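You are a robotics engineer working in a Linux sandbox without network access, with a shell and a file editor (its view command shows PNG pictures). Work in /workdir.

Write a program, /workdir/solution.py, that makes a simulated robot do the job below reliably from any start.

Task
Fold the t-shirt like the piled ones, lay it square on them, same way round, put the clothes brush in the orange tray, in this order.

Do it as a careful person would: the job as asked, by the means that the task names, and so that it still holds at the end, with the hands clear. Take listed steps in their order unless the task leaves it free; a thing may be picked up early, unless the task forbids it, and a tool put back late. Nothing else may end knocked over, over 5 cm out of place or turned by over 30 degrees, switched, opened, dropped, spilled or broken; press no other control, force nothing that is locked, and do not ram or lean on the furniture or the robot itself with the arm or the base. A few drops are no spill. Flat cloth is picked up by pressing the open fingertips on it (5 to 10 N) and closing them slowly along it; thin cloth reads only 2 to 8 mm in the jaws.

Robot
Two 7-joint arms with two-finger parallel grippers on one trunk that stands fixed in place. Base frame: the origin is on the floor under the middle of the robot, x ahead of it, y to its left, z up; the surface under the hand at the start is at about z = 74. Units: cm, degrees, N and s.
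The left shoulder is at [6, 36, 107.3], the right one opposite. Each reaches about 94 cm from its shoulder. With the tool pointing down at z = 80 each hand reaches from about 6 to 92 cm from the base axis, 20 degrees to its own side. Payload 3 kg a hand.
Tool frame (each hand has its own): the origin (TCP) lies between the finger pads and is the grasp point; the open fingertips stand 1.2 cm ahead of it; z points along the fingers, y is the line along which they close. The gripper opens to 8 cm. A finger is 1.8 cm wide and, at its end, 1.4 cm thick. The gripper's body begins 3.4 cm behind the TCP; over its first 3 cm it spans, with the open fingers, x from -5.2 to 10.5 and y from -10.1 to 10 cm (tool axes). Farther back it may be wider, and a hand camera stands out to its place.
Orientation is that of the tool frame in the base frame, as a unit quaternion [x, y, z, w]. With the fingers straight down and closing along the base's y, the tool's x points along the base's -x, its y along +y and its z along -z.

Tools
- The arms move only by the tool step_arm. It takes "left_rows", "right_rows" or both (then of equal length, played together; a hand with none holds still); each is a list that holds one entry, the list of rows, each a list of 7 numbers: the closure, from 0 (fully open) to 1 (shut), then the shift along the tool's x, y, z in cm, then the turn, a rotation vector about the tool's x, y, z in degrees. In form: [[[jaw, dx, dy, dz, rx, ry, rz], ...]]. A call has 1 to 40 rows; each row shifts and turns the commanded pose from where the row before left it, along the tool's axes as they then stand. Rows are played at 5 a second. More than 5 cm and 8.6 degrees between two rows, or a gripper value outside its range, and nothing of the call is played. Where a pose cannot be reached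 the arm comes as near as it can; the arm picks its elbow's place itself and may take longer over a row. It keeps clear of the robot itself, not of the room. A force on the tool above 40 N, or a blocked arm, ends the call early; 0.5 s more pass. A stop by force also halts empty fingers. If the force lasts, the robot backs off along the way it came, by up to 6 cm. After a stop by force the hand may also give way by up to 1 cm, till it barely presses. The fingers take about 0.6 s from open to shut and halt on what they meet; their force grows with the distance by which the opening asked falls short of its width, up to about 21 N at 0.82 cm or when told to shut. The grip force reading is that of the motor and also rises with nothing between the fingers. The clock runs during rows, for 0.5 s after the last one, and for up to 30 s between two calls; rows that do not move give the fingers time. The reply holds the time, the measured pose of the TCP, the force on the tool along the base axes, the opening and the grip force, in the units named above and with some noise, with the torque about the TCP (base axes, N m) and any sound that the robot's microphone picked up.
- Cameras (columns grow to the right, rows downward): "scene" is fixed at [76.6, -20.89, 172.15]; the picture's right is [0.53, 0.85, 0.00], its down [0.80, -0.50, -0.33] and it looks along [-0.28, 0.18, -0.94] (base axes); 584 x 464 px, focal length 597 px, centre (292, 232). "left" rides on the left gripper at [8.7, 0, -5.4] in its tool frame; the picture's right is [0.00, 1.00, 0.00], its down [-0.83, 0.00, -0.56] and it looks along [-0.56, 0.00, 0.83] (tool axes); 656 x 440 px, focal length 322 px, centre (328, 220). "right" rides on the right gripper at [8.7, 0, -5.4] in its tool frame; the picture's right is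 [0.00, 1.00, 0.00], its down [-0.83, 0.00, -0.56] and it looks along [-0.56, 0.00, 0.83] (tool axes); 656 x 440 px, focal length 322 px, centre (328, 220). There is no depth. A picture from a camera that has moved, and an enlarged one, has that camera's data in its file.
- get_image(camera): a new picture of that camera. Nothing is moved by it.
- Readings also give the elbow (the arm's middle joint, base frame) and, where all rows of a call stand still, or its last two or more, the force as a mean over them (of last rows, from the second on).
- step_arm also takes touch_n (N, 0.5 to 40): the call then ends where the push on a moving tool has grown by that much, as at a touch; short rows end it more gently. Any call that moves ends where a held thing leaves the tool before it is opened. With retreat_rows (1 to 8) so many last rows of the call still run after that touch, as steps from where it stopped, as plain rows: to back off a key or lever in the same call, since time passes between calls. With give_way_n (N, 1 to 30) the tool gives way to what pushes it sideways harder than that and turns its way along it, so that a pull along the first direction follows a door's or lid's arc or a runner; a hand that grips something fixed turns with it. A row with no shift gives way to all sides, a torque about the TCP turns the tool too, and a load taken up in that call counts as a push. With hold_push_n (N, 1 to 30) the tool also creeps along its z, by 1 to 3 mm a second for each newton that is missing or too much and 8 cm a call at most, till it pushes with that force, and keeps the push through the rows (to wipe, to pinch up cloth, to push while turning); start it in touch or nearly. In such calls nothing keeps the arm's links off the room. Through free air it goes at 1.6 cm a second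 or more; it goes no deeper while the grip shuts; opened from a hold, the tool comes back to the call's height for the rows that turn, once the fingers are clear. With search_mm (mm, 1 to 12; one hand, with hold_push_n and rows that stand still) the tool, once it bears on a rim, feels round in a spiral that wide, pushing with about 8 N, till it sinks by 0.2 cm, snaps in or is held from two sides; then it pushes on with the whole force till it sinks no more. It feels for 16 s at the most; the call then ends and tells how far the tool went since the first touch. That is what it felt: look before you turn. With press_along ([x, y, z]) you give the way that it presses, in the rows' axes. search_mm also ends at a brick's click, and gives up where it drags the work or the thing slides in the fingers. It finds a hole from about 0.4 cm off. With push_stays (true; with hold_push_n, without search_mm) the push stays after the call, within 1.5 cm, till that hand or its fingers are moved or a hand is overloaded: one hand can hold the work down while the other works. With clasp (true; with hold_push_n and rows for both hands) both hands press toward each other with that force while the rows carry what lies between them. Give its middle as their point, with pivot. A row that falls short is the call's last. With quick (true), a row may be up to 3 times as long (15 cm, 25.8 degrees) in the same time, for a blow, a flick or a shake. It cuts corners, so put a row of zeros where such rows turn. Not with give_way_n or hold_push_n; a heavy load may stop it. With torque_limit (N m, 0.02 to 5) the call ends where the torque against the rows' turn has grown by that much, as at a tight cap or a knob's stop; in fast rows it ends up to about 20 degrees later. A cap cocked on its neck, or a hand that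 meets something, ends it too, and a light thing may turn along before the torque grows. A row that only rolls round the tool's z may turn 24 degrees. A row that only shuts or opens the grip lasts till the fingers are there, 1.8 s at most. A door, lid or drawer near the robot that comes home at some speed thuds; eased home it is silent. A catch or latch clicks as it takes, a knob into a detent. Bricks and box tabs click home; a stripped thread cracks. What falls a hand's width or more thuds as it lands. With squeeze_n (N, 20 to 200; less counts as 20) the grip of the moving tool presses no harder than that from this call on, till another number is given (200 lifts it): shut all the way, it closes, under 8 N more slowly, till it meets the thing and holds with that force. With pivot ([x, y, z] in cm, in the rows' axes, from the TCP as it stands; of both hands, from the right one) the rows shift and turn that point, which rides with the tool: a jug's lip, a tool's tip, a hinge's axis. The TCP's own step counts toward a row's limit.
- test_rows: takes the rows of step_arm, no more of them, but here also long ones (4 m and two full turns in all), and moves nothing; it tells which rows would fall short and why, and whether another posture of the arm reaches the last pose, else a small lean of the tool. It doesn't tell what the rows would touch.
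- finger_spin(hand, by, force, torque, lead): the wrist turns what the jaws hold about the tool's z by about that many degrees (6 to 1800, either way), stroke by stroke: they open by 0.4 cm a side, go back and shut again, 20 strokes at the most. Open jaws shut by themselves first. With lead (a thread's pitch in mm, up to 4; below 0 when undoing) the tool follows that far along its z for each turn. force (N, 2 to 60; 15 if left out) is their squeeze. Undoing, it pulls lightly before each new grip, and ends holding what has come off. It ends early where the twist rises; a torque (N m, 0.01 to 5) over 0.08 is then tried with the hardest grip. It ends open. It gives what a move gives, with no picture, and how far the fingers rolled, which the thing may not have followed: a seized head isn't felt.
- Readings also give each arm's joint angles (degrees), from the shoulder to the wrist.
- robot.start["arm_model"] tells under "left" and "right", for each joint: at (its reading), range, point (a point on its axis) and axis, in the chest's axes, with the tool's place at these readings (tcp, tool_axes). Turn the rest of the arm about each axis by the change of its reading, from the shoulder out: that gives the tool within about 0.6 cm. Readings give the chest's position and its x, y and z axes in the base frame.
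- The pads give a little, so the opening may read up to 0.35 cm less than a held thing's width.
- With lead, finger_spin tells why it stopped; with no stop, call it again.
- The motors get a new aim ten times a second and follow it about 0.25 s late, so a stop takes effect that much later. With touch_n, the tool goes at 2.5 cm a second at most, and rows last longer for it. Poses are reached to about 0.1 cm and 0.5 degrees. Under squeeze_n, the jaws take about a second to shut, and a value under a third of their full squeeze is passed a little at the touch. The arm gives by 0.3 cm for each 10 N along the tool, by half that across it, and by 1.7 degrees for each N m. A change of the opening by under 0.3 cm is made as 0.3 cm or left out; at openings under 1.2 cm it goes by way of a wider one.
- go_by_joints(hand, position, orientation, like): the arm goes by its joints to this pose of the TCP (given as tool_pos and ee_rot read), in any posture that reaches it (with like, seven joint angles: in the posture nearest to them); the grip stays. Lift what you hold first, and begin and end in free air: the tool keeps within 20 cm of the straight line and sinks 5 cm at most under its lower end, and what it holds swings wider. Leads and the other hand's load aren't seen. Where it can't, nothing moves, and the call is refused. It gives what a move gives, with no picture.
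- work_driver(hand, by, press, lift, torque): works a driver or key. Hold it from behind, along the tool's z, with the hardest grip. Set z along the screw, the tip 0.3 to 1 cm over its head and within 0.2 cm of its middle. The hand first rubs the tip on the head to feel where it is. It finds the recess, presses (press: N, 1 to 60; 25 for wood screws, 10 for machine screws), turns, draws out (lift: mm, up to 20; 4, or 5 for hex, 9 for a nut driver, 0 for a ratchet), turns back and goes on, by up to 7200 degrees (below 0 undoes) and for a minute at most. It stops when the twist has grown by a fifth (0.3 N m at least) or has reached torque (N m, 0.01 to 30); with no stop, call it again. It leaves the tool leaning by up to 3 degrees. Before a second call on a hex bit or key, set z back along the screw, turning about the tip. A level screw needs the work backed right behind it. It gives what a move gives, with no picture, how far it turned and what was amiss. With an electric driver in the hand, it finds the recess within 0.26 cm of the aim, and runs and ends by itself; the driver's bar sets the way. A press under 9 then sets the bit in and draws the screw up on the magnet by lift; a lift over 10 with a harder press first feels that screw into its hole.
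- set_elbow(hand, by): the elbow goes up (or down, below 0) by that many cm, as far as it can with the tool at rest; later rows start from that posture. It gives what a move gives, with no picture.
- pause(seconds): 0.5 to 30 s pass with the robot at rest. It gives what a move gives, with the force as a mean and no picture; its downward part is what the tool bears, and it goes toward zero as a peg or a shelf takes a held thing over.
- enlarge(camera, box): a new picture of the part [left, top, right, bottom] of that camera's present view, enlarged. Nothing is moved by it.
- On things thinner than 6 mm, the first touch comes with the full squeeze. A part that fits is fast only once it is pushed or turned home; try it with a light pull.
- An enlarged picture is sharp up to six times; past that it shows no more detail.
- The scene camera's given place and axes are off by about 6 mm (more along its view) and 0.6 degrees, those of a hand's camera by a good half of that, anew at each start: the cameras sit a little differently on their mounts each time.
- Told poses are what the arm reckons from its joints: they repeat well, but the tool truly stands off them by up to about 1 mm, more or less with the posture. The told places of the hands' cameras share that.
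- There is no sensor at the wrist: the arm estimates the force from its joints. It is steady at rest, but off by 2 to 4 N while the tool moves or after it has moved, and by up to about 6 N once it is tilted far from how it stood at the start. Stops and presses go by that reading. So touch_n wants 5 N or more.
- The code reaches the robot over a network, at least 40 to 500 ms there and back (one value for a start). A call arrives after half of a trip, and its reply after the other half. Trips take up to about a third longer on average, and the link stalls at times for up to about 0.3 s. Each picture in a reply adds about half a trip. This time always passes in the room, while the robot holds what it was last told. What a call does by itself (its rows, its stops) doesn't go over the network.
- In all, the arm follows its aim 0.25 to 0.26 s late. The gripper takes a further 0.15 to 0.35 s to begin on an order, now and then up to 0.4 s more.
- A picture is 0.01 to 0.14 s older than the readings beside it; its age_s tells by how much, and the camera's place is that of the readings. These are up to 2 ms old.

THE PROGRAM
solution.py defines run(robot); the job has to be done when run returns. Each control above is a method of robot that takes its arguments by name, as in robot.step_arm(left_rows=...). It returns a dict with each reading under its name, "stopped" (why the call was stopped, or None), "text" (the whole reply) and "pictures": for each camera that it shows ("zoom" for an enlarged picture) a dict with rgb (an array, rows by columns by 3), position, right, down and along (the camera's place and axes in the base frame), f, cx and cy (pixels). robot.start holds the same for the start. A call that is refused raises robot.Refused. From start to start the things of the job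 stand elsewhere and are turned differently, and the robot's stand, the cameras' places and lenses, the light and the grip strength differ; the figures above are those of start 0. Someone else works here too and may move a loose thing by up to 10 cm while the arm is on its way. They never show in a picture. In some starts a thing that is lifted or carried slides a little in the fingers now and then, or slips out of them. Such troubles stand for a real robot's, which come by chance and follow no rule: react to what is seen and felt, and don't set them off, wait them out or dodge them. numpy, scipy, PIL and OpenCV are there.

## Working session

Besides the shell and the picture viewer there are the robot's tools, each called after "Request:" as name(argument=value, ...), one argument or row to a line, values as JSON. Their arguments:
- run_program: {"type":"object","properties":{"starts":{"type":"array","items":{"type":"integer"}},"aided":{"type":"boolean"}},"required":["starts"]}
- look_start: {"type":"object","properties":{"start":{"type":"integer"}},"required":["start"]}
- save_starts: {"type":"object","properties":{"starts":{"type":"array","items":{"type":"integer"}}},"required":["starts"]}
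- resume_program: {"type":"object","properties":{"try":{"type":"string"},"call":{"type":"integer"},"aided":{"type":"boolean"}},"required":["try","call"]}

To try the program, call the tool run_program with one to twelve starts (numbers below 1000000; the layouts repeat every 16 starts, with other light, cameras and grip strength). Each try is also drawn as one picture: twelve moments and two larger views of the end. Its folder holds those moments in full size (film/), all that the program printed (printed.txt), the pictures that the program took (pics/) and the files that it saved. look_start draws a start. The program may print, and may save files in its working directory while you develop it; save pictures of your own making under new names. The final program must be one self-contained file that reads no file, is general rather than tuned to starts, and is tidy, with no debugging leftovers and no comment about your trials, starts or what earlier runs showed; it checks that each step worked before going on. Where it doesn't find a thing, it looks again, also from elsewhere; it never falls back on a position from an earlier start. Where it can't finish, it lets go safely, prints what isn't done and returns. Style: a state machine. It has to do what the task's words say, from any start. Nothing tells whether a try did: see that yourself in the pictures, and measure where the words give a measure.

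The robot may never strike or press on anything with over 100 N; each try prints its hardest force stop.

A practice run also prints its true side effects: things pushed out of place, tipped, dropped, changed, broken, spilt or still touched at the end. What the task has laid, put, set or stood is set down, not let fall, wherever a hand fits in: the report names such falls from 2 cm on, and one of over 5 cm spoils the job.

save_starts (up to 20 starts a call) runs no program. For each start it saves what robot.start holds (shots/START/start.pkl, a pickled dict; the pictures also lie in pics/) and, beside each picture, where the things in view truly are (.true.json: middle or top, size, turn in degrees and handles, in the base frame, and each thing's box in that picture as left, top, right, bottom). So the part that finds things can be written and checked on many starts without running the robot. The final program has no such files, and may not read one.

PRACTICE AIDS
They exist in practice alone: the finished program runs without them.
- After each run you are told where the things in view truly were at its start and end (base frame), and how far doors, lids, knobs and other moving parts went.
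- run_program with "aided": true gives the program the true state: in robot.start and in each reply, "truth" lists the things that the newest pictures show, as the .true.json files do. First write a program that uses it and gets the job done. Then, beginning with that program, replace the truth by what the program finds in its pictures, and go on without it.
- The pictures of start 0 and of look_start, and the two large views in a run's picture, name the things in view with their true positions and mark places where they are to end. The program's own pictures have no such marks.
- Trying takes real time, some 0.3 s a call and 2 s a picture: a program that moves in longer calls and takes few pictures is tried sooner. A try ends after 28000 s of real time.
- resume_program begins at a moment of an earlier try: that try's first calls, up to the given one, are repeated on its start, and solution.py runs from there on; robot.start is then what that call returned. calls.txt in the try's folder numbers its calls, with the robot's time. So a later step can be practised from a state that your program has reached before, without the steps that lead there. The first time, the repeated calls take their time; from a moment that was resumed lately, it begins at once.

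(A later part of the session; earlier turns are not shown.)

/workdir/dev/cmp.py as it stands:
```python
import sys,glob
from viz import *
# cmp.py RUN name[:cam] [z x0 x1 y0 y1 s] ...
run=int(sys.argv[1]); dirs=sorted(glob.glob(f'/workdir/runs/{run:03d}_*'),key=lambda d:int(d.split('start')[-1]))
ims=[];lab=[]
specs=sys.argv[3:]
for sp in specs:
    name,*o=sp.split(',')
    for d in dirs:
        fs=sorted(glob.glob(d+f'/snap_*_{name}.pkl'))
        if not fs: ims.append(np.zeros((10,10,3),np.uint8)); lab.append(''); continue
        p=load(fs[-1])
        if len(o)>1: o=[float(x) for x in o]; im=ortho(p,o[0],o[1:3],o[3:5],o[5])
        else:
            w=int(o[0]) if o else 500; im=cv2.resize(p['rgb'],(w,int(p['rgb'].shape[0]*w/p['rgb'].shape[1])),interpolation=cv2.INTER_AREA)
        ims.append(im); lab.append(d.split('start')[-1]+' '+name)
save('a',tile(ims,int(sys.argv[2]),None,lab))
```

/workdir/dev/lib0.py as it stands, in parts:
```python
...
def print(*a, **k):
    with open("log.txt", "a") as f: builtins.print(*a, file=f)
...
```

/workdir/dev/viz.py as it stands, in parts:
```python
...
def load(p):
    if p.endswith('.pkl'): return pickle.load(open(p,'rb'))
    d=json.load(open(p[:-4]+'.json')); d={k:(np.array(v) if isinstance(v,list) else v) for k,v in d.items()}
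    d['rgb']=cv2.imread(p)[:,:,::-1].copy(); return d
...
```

```bash
cd /workdir/dev; python3 endview.py 42 4 laid,end; for s in 7 9 11; do grep -A8 "== check_half_fold" ../runs/042_start$s/log.txt | cut -c1-180 | head -8; done; tail -30 ../runs/042_start13/log.txt | cut -c1-200
```

```text
(311) == check_half_fold after call 36
(314) 37 step 64.4 l:[56.0,3.6,118.1] F=-0.4 w=8.0 j=[16,20,18,75,5,103,33] r:[46.0,-39.9,106.0] F=0.4 w=4.03 j=[-5,-25,0,146,0,59,-6]
(315) == start_over after call 38
(318) 39 go_b 68.1 l:[46.0,36.0,106.0] F=0.5 w=8.0 j=[-1,-25,1,146,0,59,0] r:[46.0,-39.9,106.0] F=-0.3 w=4.03 j=[-5,-25,0,146,0,59,-6]
(319) 40 go_b 69.6 l:[46.0,36.0,106.0] F=0.7 w=8.0 j=[-1,-25,1,146,0,59,0] r:[46.0,-40.0,106.0] F=-0.1 w=4.03 j=[-5,-25,0,146,0,59,-6]
(319) == grip_shoulders after call 40
(321) 41 step 72.3 l:[46.0,35.9,106.0] F=0.2 w=8.0 j=[-1,-25,1,146,0,59,0] r:[42.1,10.4,118.1] F=-0.7 w=8.0 j=[20,16,32,83,7,96,52]
(323) 43 step 73.5 l:[46.0,35.9,106.0] F=-0.5 w=8.0 j=[-1,-25,1,146,0,59,0] r:[33.0,10.5,121.0] F=2.1 w=8.0 j=[21,3,34,94,14,94,54]
(288) == check_half_fold after call 36
(290) 37 step 78.0 l:[51.4,3.6,118.0] F=-1.5 w=8.01 j=[15,11,19,87,7,99,34] r:[46.0,-40.0,106.0] F=0.5 w=4.05 j=[-5,-25,0,146,0,59,-6]
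(291) == start_over after call 38
(294) 39 go_b 82.0 l:[46.0,36.0,106.0] F=-1.5 w=8.01 j=[-1,-25,1,146,0,59,0] r:[46.0,-40.0,106.0] F=0.9 w=4.05 j=[-5,-25,0,146,0,59,-6]
(295) 40 go_b 83.0 l:[46.0,36.0,106.0] F=-1.7 w=8.01 j=[-1,-25,1,146,0,59,0] r:[46.0,-40.0,106.0] F=0.9 w=4.05 j=[-5,-25,0,146,0,59,-6]
(295) == grip_shoulders after call 40
(298) 41 step 86.8 l:[46.0,36.0,106.0] F=-0.5 w=8.01 j=[-1,-25,1,146,0,59,0] r:[37.3,10.4,118.0] F=-0.7 w=8.01 j=[19,9,34,92,11,92,53]
(301) 43 step 89.4 l:[46.0,36.0,106.0] F=0.7 w=8.01 j=[-1,-25,1,146,0,59,0] r:[28.2,10.6,121.0] F=0.1 w=8.01 j=[21,-2,36,100,18,93,56]
(331) == check_half_fold after call 51
(334) 52 step 94.3 l:[49.4,3.6,118.0] F=-0.1 w=7.95 j=[15,8,19,92,9,98,34] r:[46.0,-40.0,106.0] F=-1.2 w=4.03 j=[-5,-25,0,146,0,59,-6]
(335) == start_over after call 53
(337) 54 go_b 97.7 l:[46.0,35.9,106.0] F=0.4 w=7.95 j=[0,-25,0,146,0,59,0] r:[46.0,-40.0,106.0] F=-0.3 w=4.03 j=[-5,-25,0,146,0,59,-6]
(338) 55 go_b 98.5 l:[46.0,35.9,106.0] F=0.4 w=7.95 j=[0,-25,0,146,0,59,0] r:[46.0,-40.0,106.0] F=-0.3 w=4.03 j=[-5,-25,0,146,0,59,-6]
(338) == grip_shoulders after call 55
(340) 56 step 101.3 l:[46.0,35.9,106.0] F=0.5 w=7.95 j=[0,-25,0,146,0,59,0] r:[35.4,10.6,117.9] F=0.4 w=8.0 j=[19,7,35,95,12,92,54]
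(342) 58 step 102.5 l:[46.1,35.9,106.0] F=0.6 w=7.95 j=[0,-25,0,146,0,59,0] r:[26.4,10.5,121.0] F=-0.5 w=8.0 j=[21,-5,37,102,20,93,56]
(134) == stow_brush after call 62
(135) 63 step 108.2 l:[59.4,36.2,118.2] F=-1.1 w=8.02 j=[0,9,-1,89,0,102,0] r:[45.9,-40.0,106.0] F=-0.3 w=5.78 j=[-5,-25,0,146,0,59,-5]
(138) 65 step 109.7 l:[59.3,36.2,117.8] F=0.1 w=8.02 j=[0,9,-1,89,0,102,0] r:[46.0,-40.0,106.0] F=-0.7 w=5.78 j=[-5,-25,0,146,0,59,-6]
(140) 67 step 111.4 l:[50.4,36.1,121.0] F=-1.5 w=8.02 j=[1,-8,0,104,0,103,0] r:[46.0,-40.0,106.0] F=0.6 w=5.78 j=[-5,-25,0,146,0,59,-6]
(146) 69 step 116.0 l:[87.1,-10.6,102.7] F=-0.4 w=6.8 j=[31,72,-3,30,-13,26,-27] r:[46.0,-40.0,106.0] F=1.0 w=5.78 j=[-5,-25,0,146,0,59,-5]
(146)    SHORT left hand out of reach, approached as far as the arm can: row 14 (row 14: the arm is stretched; short by 2.4 cm and 4.0 degrees)
(147) 70 step 117.0 l:[87.1,-10.6,102.7] F=-1.0 w=6.8 j=[31,72,-3,30,-13,26,-27] r:[46.0,-40.0,106.0] F=1.0 w=5.78 j=[-5,-25,0,146,0,59,-5]
(147)    SHORT left hand out of reach, approached as far as the arm can: row 1 (row 1: the arm is stretched; short by 4.5 cm and 5.0 degrees)
(149) 71 step 118.1 l:[87.2,-10.7,102.4] F=0.8 w=6.8 j=[31,76,-4,25,-11,28,-28] r:[46.0,-40.0,106.0] F=1.0 w=5.78 j=[-5,-25,0,146,0,59,-5]
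(149)    SHORT left hand out of reach, approached as far as the arm can: row 1 (row 1: the arm is stretched; short by 4.4 cm and 5.0 degrees)
(150) 72 step 119.2 l:[87.2,-10.7,102.3] F=0.2 w=6.8 j=[31,76,-4,25,-11,28,-28] r:[46.0,-40.0,106.0] F=1.0 w=5.78 j=[-5,-25,0,146,0,59,-5]
(150)    SHORT left hand out of reach, approached as far as the arm can: row 1 (row 1: the arm is stretched; short by 4.4 cm and 5.0 degrees)
(151) 73 step 120.4 l:[87.1,-10.8,102.2] F=-0.4 w=6.8 j=[32,76,-5,26,-10,27,-28] r:[46.0,-40.0,106.0] F=0.3 w=5.78 j=[-5,-25,0,146,0,59,-5]
(151)    SHORT left hand out of reach, approached as far as the arm can: row 1 (row 1: the arm is stretched; short by 4.4 cm and 5.0 degrees)
(152) 74 step 121.5 l:[87.1,-10.9,102.0] F=-1.8 w=6.8 j=[32,74,-6,30,-9,24,-29] r:[46.0,-40.0,106.0] F=0.3 w=5.78 j=[-5,-25,0,146,0,59,-5]
(152)    SHORT left hand out of reach, approached as far as the arm can: row 1 (row 1: the arm is stretched; short by 4.3 cm and 5.0 degrees)
(153) 75 step 122.5 l:[87.1,-10.9,101.9] F=-0.7 w=6.8 j=[32,74,-6,30,-9,24,-29] r:[46.0,-40.0,106.0] F=0.3 w=5.78 j=[-5,-25,0,146,0,59,-5]
(153)    SHORT left hand out of reach, approached as far as the arm can: row 1 (row 1: the arm is stretched; short by 4.4 cm and 5.0 degrees)
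(155) 76 step 123.5 l:[87.1,-11.0,101.8] F=0.6 w=6.8 j=[32,75,-6,28,-8,25,-29] r:[46.0,-40.0,106.0] F=0.3 w=5.78 j=[-5,-25,0,146,0,59,-5]
(155)    SHORT left hand out of reach, approached as far as the arm can: row 1 (row 1: the arm is stretched; short by 4.3 cm and 5.0 degrees)
(156) 77 step 124.5 l:[87.1,-11.0,101.7] F=1.1 w=6.8 j=[32,75,-6,28,-8,25,-29] r:[46.0,-40.0,106.0] F=0.4 w=5.78 j=[-5,-25,0,146,0,59,-5]
(156)    SHORT left hand out of reach, approached as far as the arm can: row 1 (row 1: the arm is stretched; short by 4.3 cm and 5.0 degrees)
(157) 78 step 125.5 l:[87.1,-11.0,101.6] F=-1.1 w=6.8 j=[34,74,-11,31,-2,23,-32] r:[46.0,-40.0,106.0] F=0.1 w=5.78 j=[-5,-25,0,146,0,59,-5]
(157)    SHORT left hand out of reach, approached as far as the arm can: row 1 (row 1: the arm is stretched; short by 4.4 cm and 5.0 degrees)
(159) 79 step 126.5 l:[87.1,-11.0,101.5] F=-1.2 w=6.8 j=[34,74,-11,31,-2,22,-32] r:[46.0,-40.0,106.0] F=0.1 w=5.78 j=[-5,-25,0,146,0,59,-5]
(159)    SHORT left hand out of reach, approached as far as the arm can: row 1 (row 1: the arm is stretched; short by 4.3 cm and 5.0 degrees)
(160) 80 step 127.5 l:[87.1,-11.1,101.4] F=0.6 w=6.8 j=[34,75,-11,29,-2,23,-31] r:[46.0,-40.0,106.0] F=-0.1 w=5.78 j=[-5,-25,0,146,0,59,-5]
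(160)    SHORT left hand out of reach, approached as far as the arm can: row 1 (row 1: the arm is stretched; short by 4.3 cm and 5.0 degrees)
(164) 81 go_b 131.8 l:[46.0,36.0,106.0] F=-1.3 w=6.8 j=[0,-25,0,146,0,59,0] r:[46.0,-40.0,106.0] F=-1.2 w=5.78 j=[-5,-25,0,146,0,59,-5]
(165) 82 go_b 132.8 l:[46.0,36.0,106.0] F=-1.1 w=6.8 j=[0,-25,0,146,0,59,0] r:[46.0,-40.0,106.0] F=-1.1 w=5.78 j=[-5,-25,0,146,0,59,-5]
```

View /workdir/tmp/a.png

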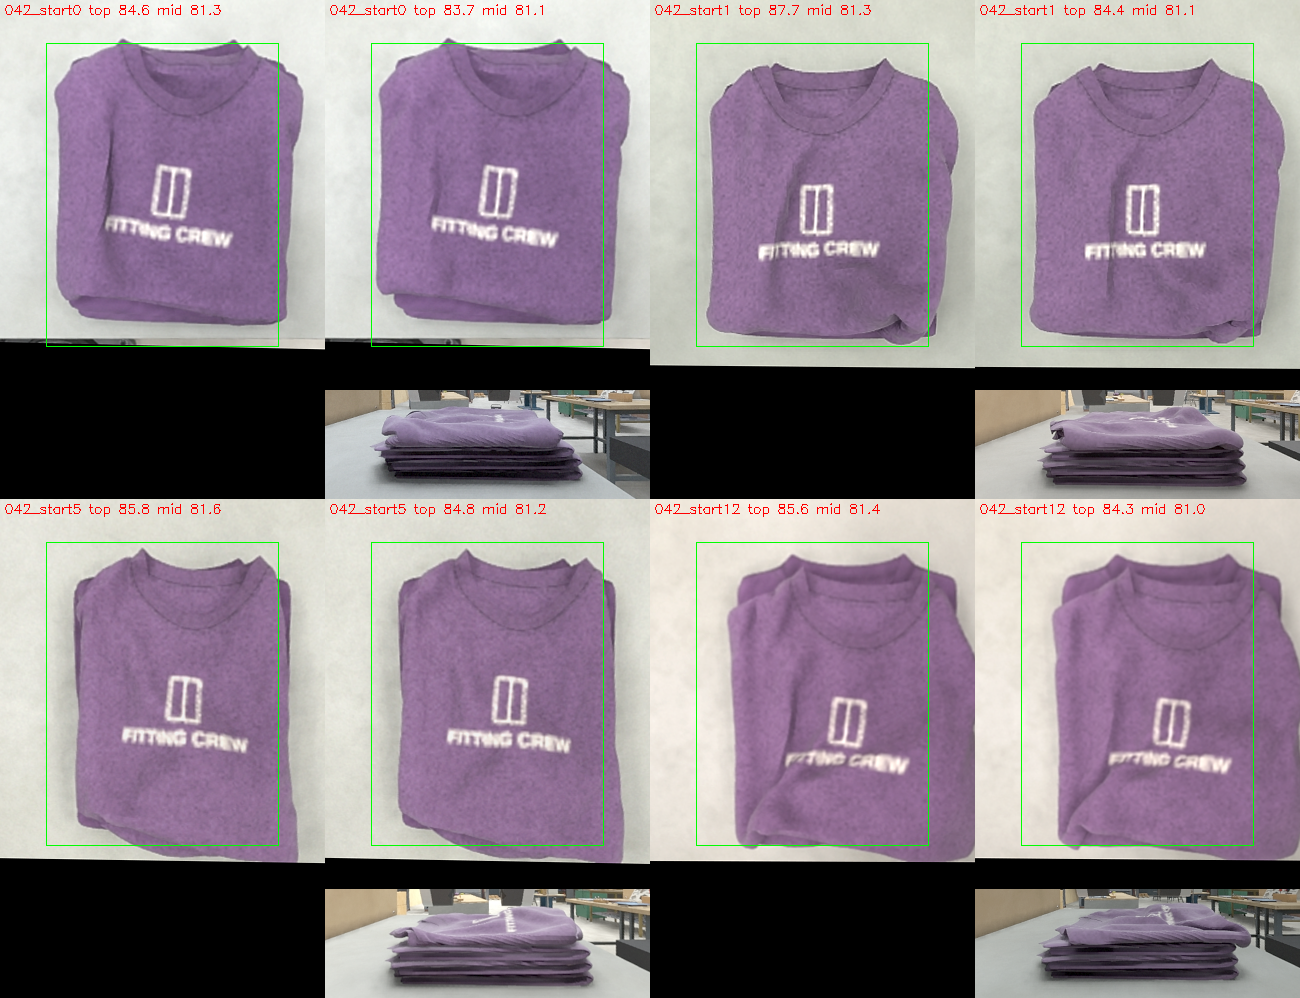

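```bash
cd /workdir/dev; python3 cmp.py 42 4 check_half_fold_left,75,22,82,-28,42,4.6; for s in 0 1 5 12; do grep "half Half" ../runs/042_start$s/log.txt | cut -c1-400; done
```

```text
(379) half HalfFold(seam_end=array([39.67252486, -3.48103737,  0.        ]), fold_end=array([68.93967772, -3.26526393,  0.        ]), length=np.float64(32.84294824014841)) pile Place(at=array([ 57.50185308, -34.83538106,   0.        ]), turn=np.float64(-0.9898144291667942)) home Place(at=array([ 56.27906364, -85.38699895,   0.        ]), turn=np.float64(8.252259730746768))
(423) half HalfFold(seam_end=array([31.69712165, -1.92653245,  0.        ]), fold_end=array([61.74355432, -0.7880007 ,  0.        ]), length=np.float64(33.64299578885911)) pile Place(at=array([ 54.92631185, -35.24274955,   0.        ]), turn=np.float64(-0.5132246521589077)) home Place(at=array([ 48.96126638, -72.23995822,   0.        ]), turn=np.float64(12.112058649069445))
(417) half HalfFold(seam_end=array([31.96125175, -2.21125481,  0.        ]), fold_end=array([63.49783006, -1.42342803,  0.        ]), length=np.float64(35.1214172666022)) pile Place(at=array([ 55.50587268, -35.2986882 ,   0.        ]), turn=np.float64(-0.8993231075657125)) home Place(at=array([ 45.64601709, -70.15748496,   0.        ]), turn=np.float64(-3.9104900574613533))
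(409) half HalfFold(seam_end=array([31.70435707, -3.51138709,  0.        ]), fold_end=array([62.7837098 , -3.49962445,  0.        ]), length=np.float64(34.65435496141796)) pile Place(at=array([ 55.78976323, -37.14322813,   0.        ]), turn=np.float64(-0.5920481964771342)) home Place(at=array([ 47.0582056 , -87.03579401,   0.        ]), turn=np.float64(0.6809888206631416))
```

View /workdir/tmp/a.png

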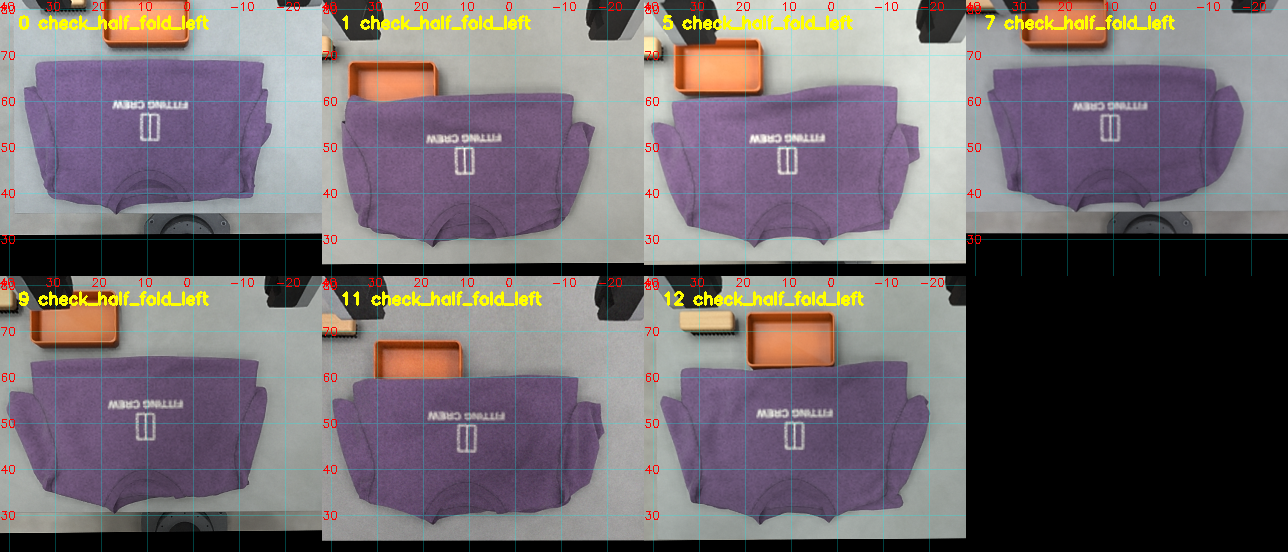

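```bash
cd /workdir/dev; ls -la --time-style=full-iso e2[3-9].py e3*.py | cut -c30-; ls -d --time-style=full-iso -l ../runs/03[3-9]_* | awk '{print $6,$7,$9}' | head -30; cat e26.py; cat e27.py
```

```text
 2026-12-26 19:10:59.374559145 +0000 e23.py
 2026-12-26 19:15:49.722579777 +0000 e24.py
 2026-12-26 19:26:27.708715333 +0000 e25.py
 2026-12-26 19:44:31.052767124 +0000 e26.py
 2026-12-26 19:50:54.842234645 +0000 e27.py
 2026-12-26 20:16:41.251341201 +0000 e28.py
 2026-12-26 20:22:19.887341097 +0000 e29.py
 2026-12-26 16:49:25.845045219 +0000 e3.py
 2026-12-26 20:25:42.346928805 +0000 e30.py
 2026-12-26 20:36:48.132416771 +0000 e31.py
 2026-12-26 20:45:51.742437962 +0000 e32.py
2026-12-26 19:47:34.384775888 ../runs/033_start9
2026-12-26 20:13:35.864850537 ../runs/035_start105
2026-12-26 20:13:41.228850793 ../runs/035_start121
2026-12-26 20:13:09.844849293 ../runs/035_start137
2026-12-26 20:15:51.168857005 ../runs/035_start153
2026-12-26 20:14:19.856852640 ../runs/035_start169
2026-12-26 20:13:09.036849254 ../runs/035_start185
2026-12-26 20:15:12.116855138 ../runs/035_start25
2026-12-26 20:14:42.912853742 ../runs/035_start41
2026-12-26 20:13:47.396851088 ../runs/035_start57
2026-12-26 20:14:44.092853798 ../runs/035_start73
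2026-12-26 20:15:17.056855374 ../runs/035_start89
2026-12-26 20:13:27.372850131 ../runs/035_start9
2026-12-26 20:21:09.252872212 ../runs/036_start25
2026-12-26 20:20:21.116869910 ../runs/036_start41
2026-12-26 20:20:32.724870465 ../runs/036_start57
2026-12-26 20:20:40.560870840 ../runs/036_start73
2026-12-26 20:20:59.336871738 ../runs/036_start89
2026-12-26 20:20:57.292871640 ../runs/036_start9
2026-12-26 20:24:00.160880382 ../runs/037_start25
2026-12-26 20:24:00.844880415 ../runs/037_start41
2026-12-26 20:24:06.908880705 ../runs/037_start57
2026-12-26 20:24:34.672882032 ../runs/037_start73
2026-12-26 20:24:02.940880515 ../runs/037_start89
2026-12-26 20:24:00.208880384 ../runs/037_start9
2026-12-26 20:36:04.784915024 ../runs/038_start185
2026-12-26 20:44:08.124938130 ../runs/039_start185
def run(robot):
    g = Rig(robot)
    g.jaw = {"left": 1.0, "right": 1.0}
    for x0, play in ((28, (13, 10, 0)), (35.5, (13, 10, -8))):
        rehome(g, left=[50, 20, 106], right=[50, -25, 105])
        c0 = np.array([x0 + 7.3 + 13.3, -3.5, 0])
        g.go(step=5, turn=8.5, left=[([55, 25, 105], ori(-90)), ([62, 15, 100], ori(-235))], right=[([45, -25, 100], ori(-50))])
        g.go(step=5, turn=8.5, **frames([(c0, 184, 92, 0, 0), (c0, 184, 82, 0, 0)], 13.3, 4))
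        def pts(t, xc=55, yc=-32):
            a, m = unit(t), unit(t + 90); C = np.array([xc, yc, 0])
            over = lambda u, z, psi, tl, tr: (C - 2.3 * a + m * (u - 14.3), psi + t, 80 + z, tl, tr)
            return [(c0 + [2, 4, 0], 190, 92, 0, 0), ((53, 5), 205, 104, 0, 0), ((55, 5), 235, 122, 0, 0), ((57, 3), 270, 134, 0, 0), ((56, -8), 300, 134, 10, 0),
                    over(23, 51, 330, 25, 0), over(11, 38, 357, 45, 0), over(0, 28.5, 360, 50, 10), over(8, 22, 360, 45, 20), over(18, 13, 360, 40, 30), over(26, 6, 360, 40, 40), over(28, 3.5, 360, 40, 40)]
        for h in (12, 13.5):
            for sigma in (0, 10):
                for t in (4, -4, -12):
                    for xc in (52, 57):
                        print(x0, h, sigma, t, xc); ok = g.ok(**frames(pts(t, xc), h, sigma))
                        say(x0, h, sigma, t, xc, ok)
        for p in pts(play[2]):
            g.go(step=5, turn=8.5, **frames([p], *play[:2]))
        g.go(step=5, turn=8.5, **frames([((55, -5), 340, 100, 0, 0), ((55, 0), 270, 105, 0, 0)], 16))
def run(robot):
    g = Rig(robot)
    s = which(robot); k = (s - 9) // 16
    urev, zrev = [(0, 28.5), (2, 28.5), (2, 26.5), (4, 27.5)][k % 4]
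    sigma, extra, uend = [(0, 0.5, 28), (8, 0.5, 27), (4, 1.0, 27.5)][k // 4]
    say("variant", urev, zrev, sigma, extra, uend)
    g.go(step=5, turn=8.5, left=[([55, 25, 92], ori(-15))], right=[([45, -42, 100], ori(0))])
    b = thing(g.snap("left"), "clothes brush")[0]
    B = np.array(b["centre"]); q = ori(wrap(b["yaw"], 180))
    g.go(step=5, turn=8.5, left=[(up(B, 86), q), (up(B, 76.2), q)])
    g.set_jaw({"left": 1.0}, 1)
    if g.last["left_grip_width"] < 3:
        g.set_jaw({"left": 0.0}, 1)
        g.go(step=5, turn=8.5, left=[([50, 25, 100], ori(0))])
        b = thing(g.snap("left"), "clothes brush")[0]
        B = np.array(b["centre"]); q = ori(wrap(b["yaw"], 180))
        g.go(step=5, turn=8.5, left=[(up(B, 86), q), (up(B, 76.2), q)])
        g.set_jaw({"left": 1.0}, 1)
    g.go(step=5, turn=8.5, left=[(up(B, 84), q), ([76, 44, 84], ori(90)), ([76, 44, 76.3], None)])
    g.set_jaw({"left": 0.0}, 1)
    g.go(step=5, turn=8.5, left=[([76, 44, 86], None), ([50, 10, 95], ori(0))])
    O, ax = np.array([32.9, -25.25, 0]), 4.4
    lat, inset = 22, 2.0
    dg = 5.7 + (lat - 21) * 0.76 + inset
    L, R = O + dg * unit(ax) + lat * unit(ax + 90), O + dg * unit(ax) - lat * unit(ax + 90)
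    g.jaw = {"left": 0.4, "right": 0.4}
    g.go(step=5, turn=8.5, left=[(up(L, 86), ori(-25 + ax)), (up(L, 75.6), None)], right=[(up(R, 86), ori(25 + ax)), (up(R, 75.6), None)])
    g.pinch(HANDS)
    w = [g.last[h + "_grip_width"] for h in HANDS]; say("shoulders", w)
    if min(w) < 0.15: return
    def pair(pts):
        return dict(left=[([x, y + lat - 0.3, z], reachable("left", [x, y + lat, z], ori(0))) for x, y, z in pts],
                    right=[([x, y - lat + 0.3, z], reachable("right", [x, y - lat, z], ori(0))) for x, y, z in pts])
    X, yc = 30.0, 10.3
    xh, xf, zt = X + 6.9, X + 36.6, 74 + 68.3 - dg + 0.5
    g.go(step=4, **pair([(42, -24, 90), (46, -15, 115), (46, -3, 135), (42, yc, zt + 4), (xh - 3, yc, zt + 4)]))
    robot.pause(seconds=0.6)
    zr = 74 + 37.3 - dg + 2.5
    g.go(step=3, **pair([(xh - 1, yc, zt), (xh + 8, yc, zt - 7), (xf + 2, yc, zr), (xf, yc, zr - 3), (xf - 9, yc, zr - 10), (X + dg + 2.5, yc, 81), (X + dg - 1.5, yc, 77)]))
    g.set_jaw({"left": 0.5, "right": 0.5}, 1)
    g.go(step=5, turn=8.5, left=[(up(g.pos("left"), 86), None), ([50, 2, 118], ori(0, -15))], right=[(up(g.pos("right"), 86), None), ([46, -72, 118], ori(0, -15))])
    p = thing(g.snap("right"), "folded")[0]
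    C0, t0 = np.array(p["centre"]), wrap(p["yaw"] + 90, 180)
    slide(g, C0, t0, [55, -33], 0, -1, 15, 76.6)
    g.go(step=5, turn=8.5, right=[([46, -34, 118], ori(0, -15))])
    d2 = g.snap("right", "pile"); pile_truth(d2)
    p = thing(d2, "folded")[0]
    C, t = np.array([*p["centre"][:2], 0]), wrap(p["yaw"] + 90, 180)
    say("pile", C, t)
    d = g.snap("left", "half"); shirt_truth(d)
    yA = yc - 14.3
    xs = span(d, [0, yA, 0], unit(0), 74.5, 22, 85)[0]; xe = span(d, [0, yA, 0], unit(0), 75.2, 22, 85)[1]
    say("line A", round(xs, 1), round(xe, 1))
    R, L = np.array([xs + 3.3, yA, 0]), np.array([xe - 3.0, yA, 0])
    g.jaw = {"left": 0.0, "right": 0.0}
    g.go(step=5, turn=8.5, left=[([55, 25, 105], ori(-90)), ([64, 15, 100], ori(-235))], right=[([45, -25, 100], ori(-45))])
    g.go(step=5, turn=8.5, left=[(up(L, 88), tilted(-245, 180, 5)), (up(L, 76.2), None)], right=[(up(R, 88), tilted(-55, 0, 5)), (up(R, 76.2), None)])
    straddle(g, {"left": [0, 0, 0], "right": unit(35) * 1.0})
    say("grips", [g.last[h + "_grip_width"] for h in HANDS], g.pos("left"), g.pos("right"))
    h = np.linalg.norm((g.pos("left") - g.pos("right"))[:2]) / 2 + extra
    c0 = (g.pos("left") + g.pos("right")) / 2
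    F = lambda pts, sg=sigma: frames(pts, h, sg)
    g.go(step=3.5, **F([(c0, 181, 80, 0, 0), (c0 + [2, 4, 0], 190, 92, 0, 0), ((53, 5), 205, 104, 0, 0), ((55, 5), 235, 122, 0, 0), ((57, 3), 270, 134, 0, 0)]))
    robot.pause(seconds=0.6)
    say("hang", [g.last[h + "_grip_width"] for h in HANDS])
    a, m = unit(t), unit(t + 90)
    along = 18.6 - (c0[0] - (xs - 2.8)) - (37.2 - (xe - xs + 2.8)) / 2
    def over(u, z, psi, tl, tr): return (C + a * along + m * (u - 14.3), psi + t, 80 + z, tl, tr)
    g.go(step=3, **F([((56, -8), 300, 134, 10, 0), over(23, 51, 330, 25, 0), over(11 + urev / 2, 38, 357, 45, 0), over(urev, zrev, 360, 50, 10)]))
    shirt_truth(g.snap("right", "rev")); g.snap("scene", "rev")
    g.go(step=2.5, **F([over(8 + urev / 2, 22, 360, 45, 20), over(18, 13, 360, 40, 30), over(uend - 2, 6, 360, 40, 40), over(uend, 3.5, 360, 40, 40)]))
    g.snap("scene", "laid")
    g.set_jaw({"left": 0.6, "right": 0.6}, 1)
    g.go(step=3, left=[(g.pos("left") + m * 4 - a * 1.5 + [0, 0, 3], None), (g.pos("left") + m * 8 + [0, 0, 14], None)], right=[(g.pos("right") + m * 4 + a * 1.5 + [0, 0, 3], None), (g.pos("right") + m * 8 + [0, 0, 14], None)])
    g.go(step=5, turn=8.5, left=[([45, 25, 105], ori(0))], right=[([55, -25, 105], ori(45, -5)), ([46, -33, 120], ori(0, -15))])
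    d = g.snap("right", "end"); shirt_truth(d); pile_truth(d); g.snap("scene", "end")
    if k % 4 == 1:
        g.go(step=5, turn=8.5, right=[([50, -15, 105], ori(60))])
        slide(g, C, t, C0, t0, 1, 45, 76.0)
        g.go(step=5, turn=8.5, right=[([48, -70, 118], ori(0, -15))])
        d = g.snap("right", "home"); shirt_truth(d); pile_truth(d)
```

```bash
cd /workdir; grep -A12 "== grip_shoulders" runs/042_start9/log.txt | head -14 | cut -c1-190; ls runs/042_start9 runs/042_start9/film; cat dev/lib0.py | head -150
```

```text
(45) == grip_shoulders after call 22
(46) 23 step 40.6 l:[46.0,36.0,106.0] F=1.1 w=7.96 j=[0,-25,0,146,0,59,0] r:[40.0,-25.6,118.0] F=0.3 w=8.01 j=[2,-24,10,125,8,99,10]
(51) 25 step 44.5 l:[39.6,-2.6,88.0] F=-0.2 w=4.77 j=[23,13,26,135,-11,34,37] r:[43.8,-46.2,88.0] F=0.6 w=4.8 j=[-4,-4,-11,158,-2,27,-44]
(66) 28 step 47.8 l:[39.7,-2.7,75.7] F=0.3 w=4.77 j=[30,32,15,131,-24,19,46] r:[43.9,-46.5,75.7] F=0.4 w=4.8 j=[-10,21,-3,154,13,5,-55]
(128) 29 step 53.3 l:[39.8,-2.8,75.5] F=6.8 w=0.35 j=[31,32,15,131,-24,19,47] r:[43.9,-46.5,75.4] F=7.1 w=0.35 j=[-11,22,-2,154,13,5,-56]
(128) == fold_in_half after call 29
(191) 30 step 58.8 l:[32.9,32.1,137.7] F=-0.7 w=0.33 j=[10,-41,-1,109,-1,112,9] r:[32.5,-11.0,137.4] F=0.3 w=0.33 j=[16,-28,17,100,8,108,34]
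(201) 31 paus 60.2 l:[33.0,32.1,137.7] F=-1.5 w=0.33 j=[10,-40,-1,109,-1,112,9] r:[32.6,-11.0,137.5] F=1.1 w=0.33 j=[16,-28,17,100,8,108,34]
(265) 32 step 68.1 l:[36.7,32.0,77.1] F=1.2 w=0.33 j=[8,12,0,164,7,14,2] r:[36.9,-11.2,77.1] F=1.1 w=0.33 j=[27,18,8,154,-18,8,52]
(277) 33 step 69.5 l:[36.7,32.0,77.2] F=1.5 w=4.05 j=[8,12,0,164,7,14,2] r:[36.9,-11.2,77.1] F=1.0 w=4.05 j=[27,18,8,154,-18,8,52]
(285) 34 step 71.3 l:[36.6,32.0,97.9] F=-0.6 w=4.05 j=[10,-31,-3,162,0,58,7] r:[36.9,-11.4,98.0] F=-0.5 w=4.05 j=[20,-20,19,154,9,46,32]
(286) 35 go_b 72.7 l:[46.0,36.0,106.0] F=-1.3 w=4.05 j=[0,-25,0,146,0,59,0] r:[36.9,-11.4,98.0] F=-0.4 w=4.05 j=[20,-20,19,153,9,46,32]
(288) 36 go_b 74.8 l:[46.0,36.0,106.0] F=-2.6 w=4.05 j=[0,-25,0,146,0,59,0] r:[46.0,-40.0,106.0] F=1.1 w=4.05 j=[-5,-25,0,146,0,59,-6]
--
runs/042_start9:
calls.txt
film
film.png
log.txt
pics
printed.txt
snap_01_survey_right.pkl
snap_02_survey_right.pkl
snap_03_survey_left.pkl
snap_04_clear_brush_left.pkl
snap_05_clear_brush_left.pkl
snap_06_clear_brush_left.pkl
snap_07_clear_brush_left.pkl
snap_08_grip_shoulders_right.pkl
snap_09_grip_shoulders_left.pkl
snap_10_grip_shoulders_right.pkl
snap_11_check_half_fold_left.pkl
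snap_12_grip_shoulders_right.pkl
snap_13_grip_shoulders_right.pkl
snap_14_grip_shoulders_right.pkl
snap_15_grip_shoulders_right.pkl
snap_16_grip_shoulders_right.pkl
snap_17_stow_brush_left.pkl
snap_18_stow_brush_left.pkl
snap_19_stow_brush_left.pkl
snap_20_stow_brush_left.pkl
snap_21_check_brush_left.pkl
solution.py

runs/042_start9/film:
00_0s.png
01_12s.png
02_26s.png
03_36s.png
04_53s.png
05_68s.png
06_82s.png
07_92s.png
08_105s.png
09_116s.png
10_132s.png
11_145s.png
import math, time, pickle
import numpy as np
import cv2
from scipy.spatial.transform import Rotation as Rot, Slerp

DOWN = Rot.from_matrix(np.diag([-1.0, 1.0, -1.0]))
HANDS = ("left", "right")

def ori(yaw=0.0, pitch=0.0, roll=0.0):
    """yaw about base z; pitch>0 leans the fingertips away (+x before yaw); roll>0 leans them to +y."""
    return Rot.from_euler("z", yaw, degrees=True) * Rot.from_euler("y", -pitch, degrees=True) * Rot.from_euler("x", roll, degrees=True) * DOWN

class Rig:
    def __init__(self, robot):
        self.robot = robot
        self.last = robot.start
        self.jaw = {h: (0.0 if robot.start[h + "_grip_width"] > 7 else 1.0 if robot.start[h + "_grip_width"] < 1.6 else 1-robot.start[h + "_grip_width"]/8) for h in HANDS}
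        self.n = 0
    def pos(self, h): return np.array(self.last[h + "_tool_pos"], float)
    def rot(self, h): return Rot.from_quat(self.last[h + "_ee_rot"])
    def log(self, tag):
        r = self.last
        print(f"[{tag}] t={r['time_s']} stop={r.get('stopped')}", *[f"{h[0]}:{r[h+'_tool_pos']} Fz={r[h+'_force'][2]} w={r[h+'_grip_width']} j={[round(a) for a in r[h+'_joint angles']]}".replace(", ",",") for h in HANDS], flush=True)
    def rows(self, h, poses):
        p, q = self.pos(h), self.rot(h)
        out = []
        for (p1, q1, jaw) in poses:
            out.append([float(jaw), *map(float, q.inv().apply(p1 - p)), *map(float, (q.inv() * q1).as_rotvec(degrees=True))])
            p, q = p1, q1
        return out
    def play(self, tracks, tag="", **kw):
        n = max(len(t) for t in tracks.values())
        tracks = {h: list(t) + [t[-1]] * (n - len(t)) for h, t in tracks.items()}
        rows = {h: self.rows(h, t) for h, t in tracks.items()}
        for i in range(0, n, 40):
            self.last = self.robot.step_arm(**{h + "_rows": [r[i:i + 40]] for h, r in rows.items()}, **kw)
            if self.last["stopped"]: break
        for h, t in tracks.items(): self.jaw[h] = t[-1][2]
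        self.log(tag)
        return self.last
    def path(self, ways, step=4.0, turn=8.0):
        """ways: hand -> list of (pos, rot or None)"""
        cur = {h: (self.pos(h), self.rot(h)) for h in ways}
        out = {h: [] for h in ways}
        for k in range(max(len(w) for w in ways.values())):
            goal = {}
            for h, w in ways.items():
                g = w[min(k, len(w) - 1)]
                goal[h] = (np.array(g[0], float), g[1] if g[1] is not None else cur[h][1])
            n = max(max(1, math.ceil(np.linalg.norm(goal[h][0] - cur[h][0]) / step), math.ceil(np.degrees((cur[h][1].inv() * goal[h][1]).magnitude()) / turn)) for h in ways)
            for h in ways:
                rv = (cur[h][1].inv() * goal[h][1]).as_rotvec()
                for i in range(1, n + 1):
                    out[h].append((cur[h][0] + (goal[h][0] - cur[h][0]) * i / n, cur[h][1] * Rot.from_rotvec(rv * i / n), self.jaw[h]))
            cur = goal
        return out
    def go(self, tag="go", step=4.0, turn=8.0, opts=None, **ways):
        return self.play(self.path(ways, step, turn), tag, **(opts or {}))
    def snap(self, cam, name=None):
        r = self.robot.get_image(camera=cam)
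        pic = r["pictures"][cam]
        self.n += 1
        d = dict(pic); d["truth"] = r.get("truth")
        d["state"] = {k: v for k, v in self.last.items() if k not in ("pictures", "text", "arm_model")}
        pickle.dump(d, open(f"snap_{self.n:02d}_{name or ''}_{cam}.pkl", "wb"))
        return d
    def set_jaw(self, jaws, n=2):
        return self.play({h: [(self.pos(h), self.rot(h), j)] * n for h, j in jaws.items()}, "jaw")
    def pinch(self, hands, push=7, rows=8, shut=1.0):
        r = {h + "_rows": [[[self.jaw[h], 0, 0, 0, 0, 0, 0]] * 4 + [[self.jaw[h] + (shut - self.jaw[h]) * (i + 1) / rows, 0, 0, 0, 0, 0, 0] for i in range(rows)] + [[shut, 0, 0, 0, 0, 0, 0]] * 3] for h in hands}
        self.last = self.robot.step_arm(**r, hold_push_n=push)
        for h in hands: self.jaw[h] = shut
        self.log("pinch")
        return self.last
T0 = time.time()
_log = Rig.log
def _log2(self, tag):
    print(f"({time.time()-T0:.0f}s)", end=" "); _log(self, tag)
Rig.log = _log2
def shirt_truth(d):
    for t in d["truth"] or []:
        if t["name"] == "purple t-shirt": print("   truth", {k: v for k, v in t.items() if k not in ("name", "box")})
SHOULDER = {"left": np.array([6.0, 36.0, 107.3]), "right": np.array([6.0, -36.0, 107.3])}
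def lean(h, p, yaw, least=0.0, limit=68.0):
    """Tool orientation with the given yaw, leaning outward just enough to reach p."""
    d = np.asarray(p, float) - SHOULDER[h]
    r = math.hypot(d[0], d[1])
    best, bd = least, 1e9
    for a in np.arange(least, 101, 1.0):
        s, c = math.sin(math.radians(a)), math.cos(math.radians(a))
        w = math.hypot(r - 8.8 * c - 20.7 * s, d[2] + 20.7 * c - 8.8 * s)
        if w < bd: best, bd = a, w
        if w <= limit: break
    axis = np.array([d[1], -d[0], 0]) / r
    return Rot.from_rotvec(axis * math.radians(best)) * ori(yaw)
def pinch2(self, hands, push=7, rows=8, shut=1.0, wait=3):
    r = {h + "_rows": [[[self.jaw[h], 0, 0, 0, 0, 0, 0]] * wait + [[self.jaw[h] + (shut - self.jaw[h]) * (i + 1) / rows, 0.004 * (-1) ** i, 0, 0, 0, 0, 0] for i in range(rows)] + [[shut, 0, 0, 0, 0, 0, 0]] * 2] for h in hands}
    self.last = self.robot.step_arm(**r, hold_push_n=push)
    for h in hands: self.jaw[h] = shut
    self.log("pinch")
    return self.last
Rig.pinch = pinch2
up = lambda p, z: [p[0], p[1], z]
def W(h, p, yaw, **k): return (p, lean(h, p, yaw, **k))
def pinch3(self, hands, push=7, rows=2, shut=1.0, wait=2, **kw):
    r = {h + "_rows": [[[self.jaw[h], 0, 0, 0, 0, 0, 0]] * wait + [[self.jaw[h] + (shut - self.jaw[h]) * (i + 1) / rows, 0, 0, 0, 0, 0, 0] for i in range(rows)]] for h in hands}
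    self.last = self.robot.step_arm(**r, hold_push_n=push, **kw)
    for h in hands: self.jaw[h] = shut
    self.log("pinch")
    return self.last
Rig.pinch = pinch3
def pile_truth(d):
    for t in d["truth"] or []:
        if t["name"].startswith("folded"): print("   pile", t["centre"], t["yaw"], t["tilt"])
_play = Rig.play
def play2(self, tracks, tag="", **kw):
    r = _play(self, tracks, tag, **kw)
    if any(np.linalg.norm(self.pos(h) - t[-1][0]) > 1.5 for h, t in tracks.items()):
        print("   SHORT:", [l for l in r["text"].split("\n") if not l.startswith(("left_", "right_", "chest", "time_s", "left joints", "right joints"))])
    return r
Rig.play = play2
def test(self, **ways):
    tr = self.path(ways, 15, 25)
    rows = {h + "_rows": [self.rows(h, t)] for h, t in tr.items()}
    try:
        r = self.robot.test_rows(**rows)
        print("   test:", len(list(tr.values())[0]), "rows;", r["text"][:900], [k for k in r if k != "text"][:8])
    except Exception as e:
        print("   refused", e)
Rig.test = test
def zoom(self, P, half=60, name=""):
    pic = self.robot.start["pictures"]["scene"] if "scene" in self.robot.start.get("pictures", {}) else self.scene
    d = np.asarray(P, float) - pic["position"]; z = d @ pic["along"]
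    u, v = pic["cx"] + pic["f"] * (d @ pic["right"]) / z, pic["cy"] + pic["f"] * (d @ pic["down"]) / z
    u = min(max(u, half * 1.25), 584 - half * 1.25); v = min(max(v, half), 464 - half)
    r = self.robot.enlarge(camera="scene", box=[int(u - half * 1.25), int(v - half), int(u + half * 1.25), int(v + half)])
    self.n += 1
    pickle.dump(dict(r["pictures"]["zoom"]), open(f"snap_{self.n:02d}_{name}_zoom.pkl", "wb"))
Rig.zoom = zoom
def pinch4(self, hands, push=7, shut=1.0, shift=0.0, **kw):
    r = {h + "_rows": [[[self.jaw[h], 0, 0, 0, 0, 0, 0], [shut, 0, shift, 0, 0, 0, 0]] + ([[shut, 0, 0, 0, 0, 0, 0]] * 4 if shift else [])] for h in hands}
    self.last = self.robot.step_arm(**r, hold_push_n=push, **kw)
    for h in hands: self.jaw[h] = shut
    self.log("pinch")
    return self.last
Rig.pinch = pinch4
def ok(self, **ways):
    tr = self.path(ways, 6, 12)
    if len(list(tr.values())[0]) > 40: tr = self.path(ways, 12, 24)
    rows = {h + "_rows": [self.rows(h, t)] for h, t in tr.items()}
```

```bash
cd /workdir; for d in runs/035_start*; do echo $d; grep -h "truth" $d/printed.txt | head -1 | cut -c1-420; grep -h "line A" $d/*.txt | head -1; done | head -24; cd dev; python3 - <<'E'
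from viz import *
for s in (0,1,5,7,9,11,12):
    p=load(sorted(glob.glob(f'/workdir/runs/042_start{s}/snap_*check_half_fold_left.pkl'))[0])
    print(s,[ {k:v for k,v in t.items() if k not in('name','box')} for t in p['truth'] if t['name']=='purple t-shirt'])
E
python3 cmp.py 35 4 half_left,75,22,82,-28,42,4.6
```

```text
runs/035_start105
line A 35.2 65.4
runs/035_start121
line A 34.2 66.4
runs/035_start137
line A 34.1 66.4
runs/035_start153
line A 34.1 66.8
runs/035_start169
line A 33.8 65.1
runs/035_start185
line A 33.8 65.8
runs/035_start25
line A 33.6 64.7
runs/035_start41
line A 33.8 66.1
runs/035_start57
line A 33.9 66.4
runs/035_start73
line A 34.2 65.4
runs/035_start89
line A 34.1 65.8
runs/035_start9
line A 34.7 66.9
0 [{'centre': [53.0, 9.5, 74.9], 'corners': [[67.9, -15.2, 75.2], [68.2, 34.0, 74.9], [39.1, 31.3, 74.8], [39.1, -12.6, 75.4]], 'top_z': 78.1, 'own_corners': [[41.3, -13.7, 74.2], [41.6, 30.1, 74.1], [51.2, 31.5, 74.7], [51.9, -16.5, 74.6]], 'lies_open': 0.44, 'neck': [38.0, 9.2, 75.4]}]
1 [{'centre': [46.6, 10.6, 75.1], 'corners': [[61.2, -13.1, 75.1], [60.7, 33.2, 76.9], [33.2, 32.2, 74.2], [33.7, -10.9, 74.2]], 'top_z': 78.9, 'own_corners': [[34.7, -11.8, 74.2], [34.7, 30.1, 74.2], [46.1, 31.0, 74.5], [46.9, -9.8, 75.2]], 'lies_open': 0.43, 'neck': [31.3, 10.1, 75.3]}]
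5 [{'centre': [47.4, 11.0, 74.9], 'corners': [[63.2, -13.2, 74.9], [55.4, 40.3, 75.0], [33.4, 32.5, 74.2], [32.3, -11.4, 75.2]], 'top_z': 77.4, 'own_corners': [[32.6, -11.3, 74.2], [35.8, 31.7, 74.1], [47.6, 33.1, 74.6], [47.2, -9.6, 74.5]], 'lies_open': 0.46, 'neck': [30.6, 10.6, 74.4]}]
7 [{'centre': [52.4, 10.6, 75.0], 'corners': [[62.3, -17.2, 74.3], [66.4, 35.4, 76.3], [40.3, 31.5, 76.3], [43.0, -13.2, 75.3]], 'top_z': 78.3, 'own_corners': [[43.0, -10.7, 74.2], [43.9, 30.7, 74.2], [50.5, 31.3, 75.3], [50.6, -14.3, 74.1]], 'lies_open': 0.43, 'neck': [37.7, 10.9, 74.8]}]
9 [{'centre': [48.5, 10.5, 74.9], 'corners': [[62.9, -14.3, 76.0], [63.0, 34.9, 75.9], [35.4, 32.5, 74.2], [36.3, -12.4, 74.8]], 'top_z': 77.4, 'own_corners': [[36.3, -12.4, 74.8], [36.7, 32.0, 74.2], [48.0, 31.2, 74.1], [47.0, -12.0, 74.2]], 'lies_open': 0.45, 'neck': [33.1, 10.0, 74.6]}]
11 [{'centre': [46.4, 10.0, 75.3], 'corners': [[60.4, -13.7, 76.0], [55.6, 39.0, 75.0], [35.2, 33.5, 74.7], [37.7, -16.5, 74.8]], 'top_z': 78.8, 'own_corners': [[34.4, -12.2, 74.2], [36.1, 33.0, 74.2], [46.6, 30.2, 75.5], [44.2, -13.1, 74.1]], 'lies_open': 0.43, 'neck': [31.2, 9.6, 74.6]}]
12 [{'centre': [47.5, 9.4, 74.9], 'corners': [[63.1, -14.5, 74.8], [62.0, 33.2, 74.2], [33.4, 30.2, 75.9], [32.9, -13.8, 74.2]], 'top_z': 77.4, 'own_corners': [[32.9, -13.8, 74.2], [35.7, 30.5, 74.2], [47.4, 31.0, 74.6], [47.8, -12.5, 74.8]], 'lies_open': 0.45, 'neck': [30.9, 9.8, 74.4]}]
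```

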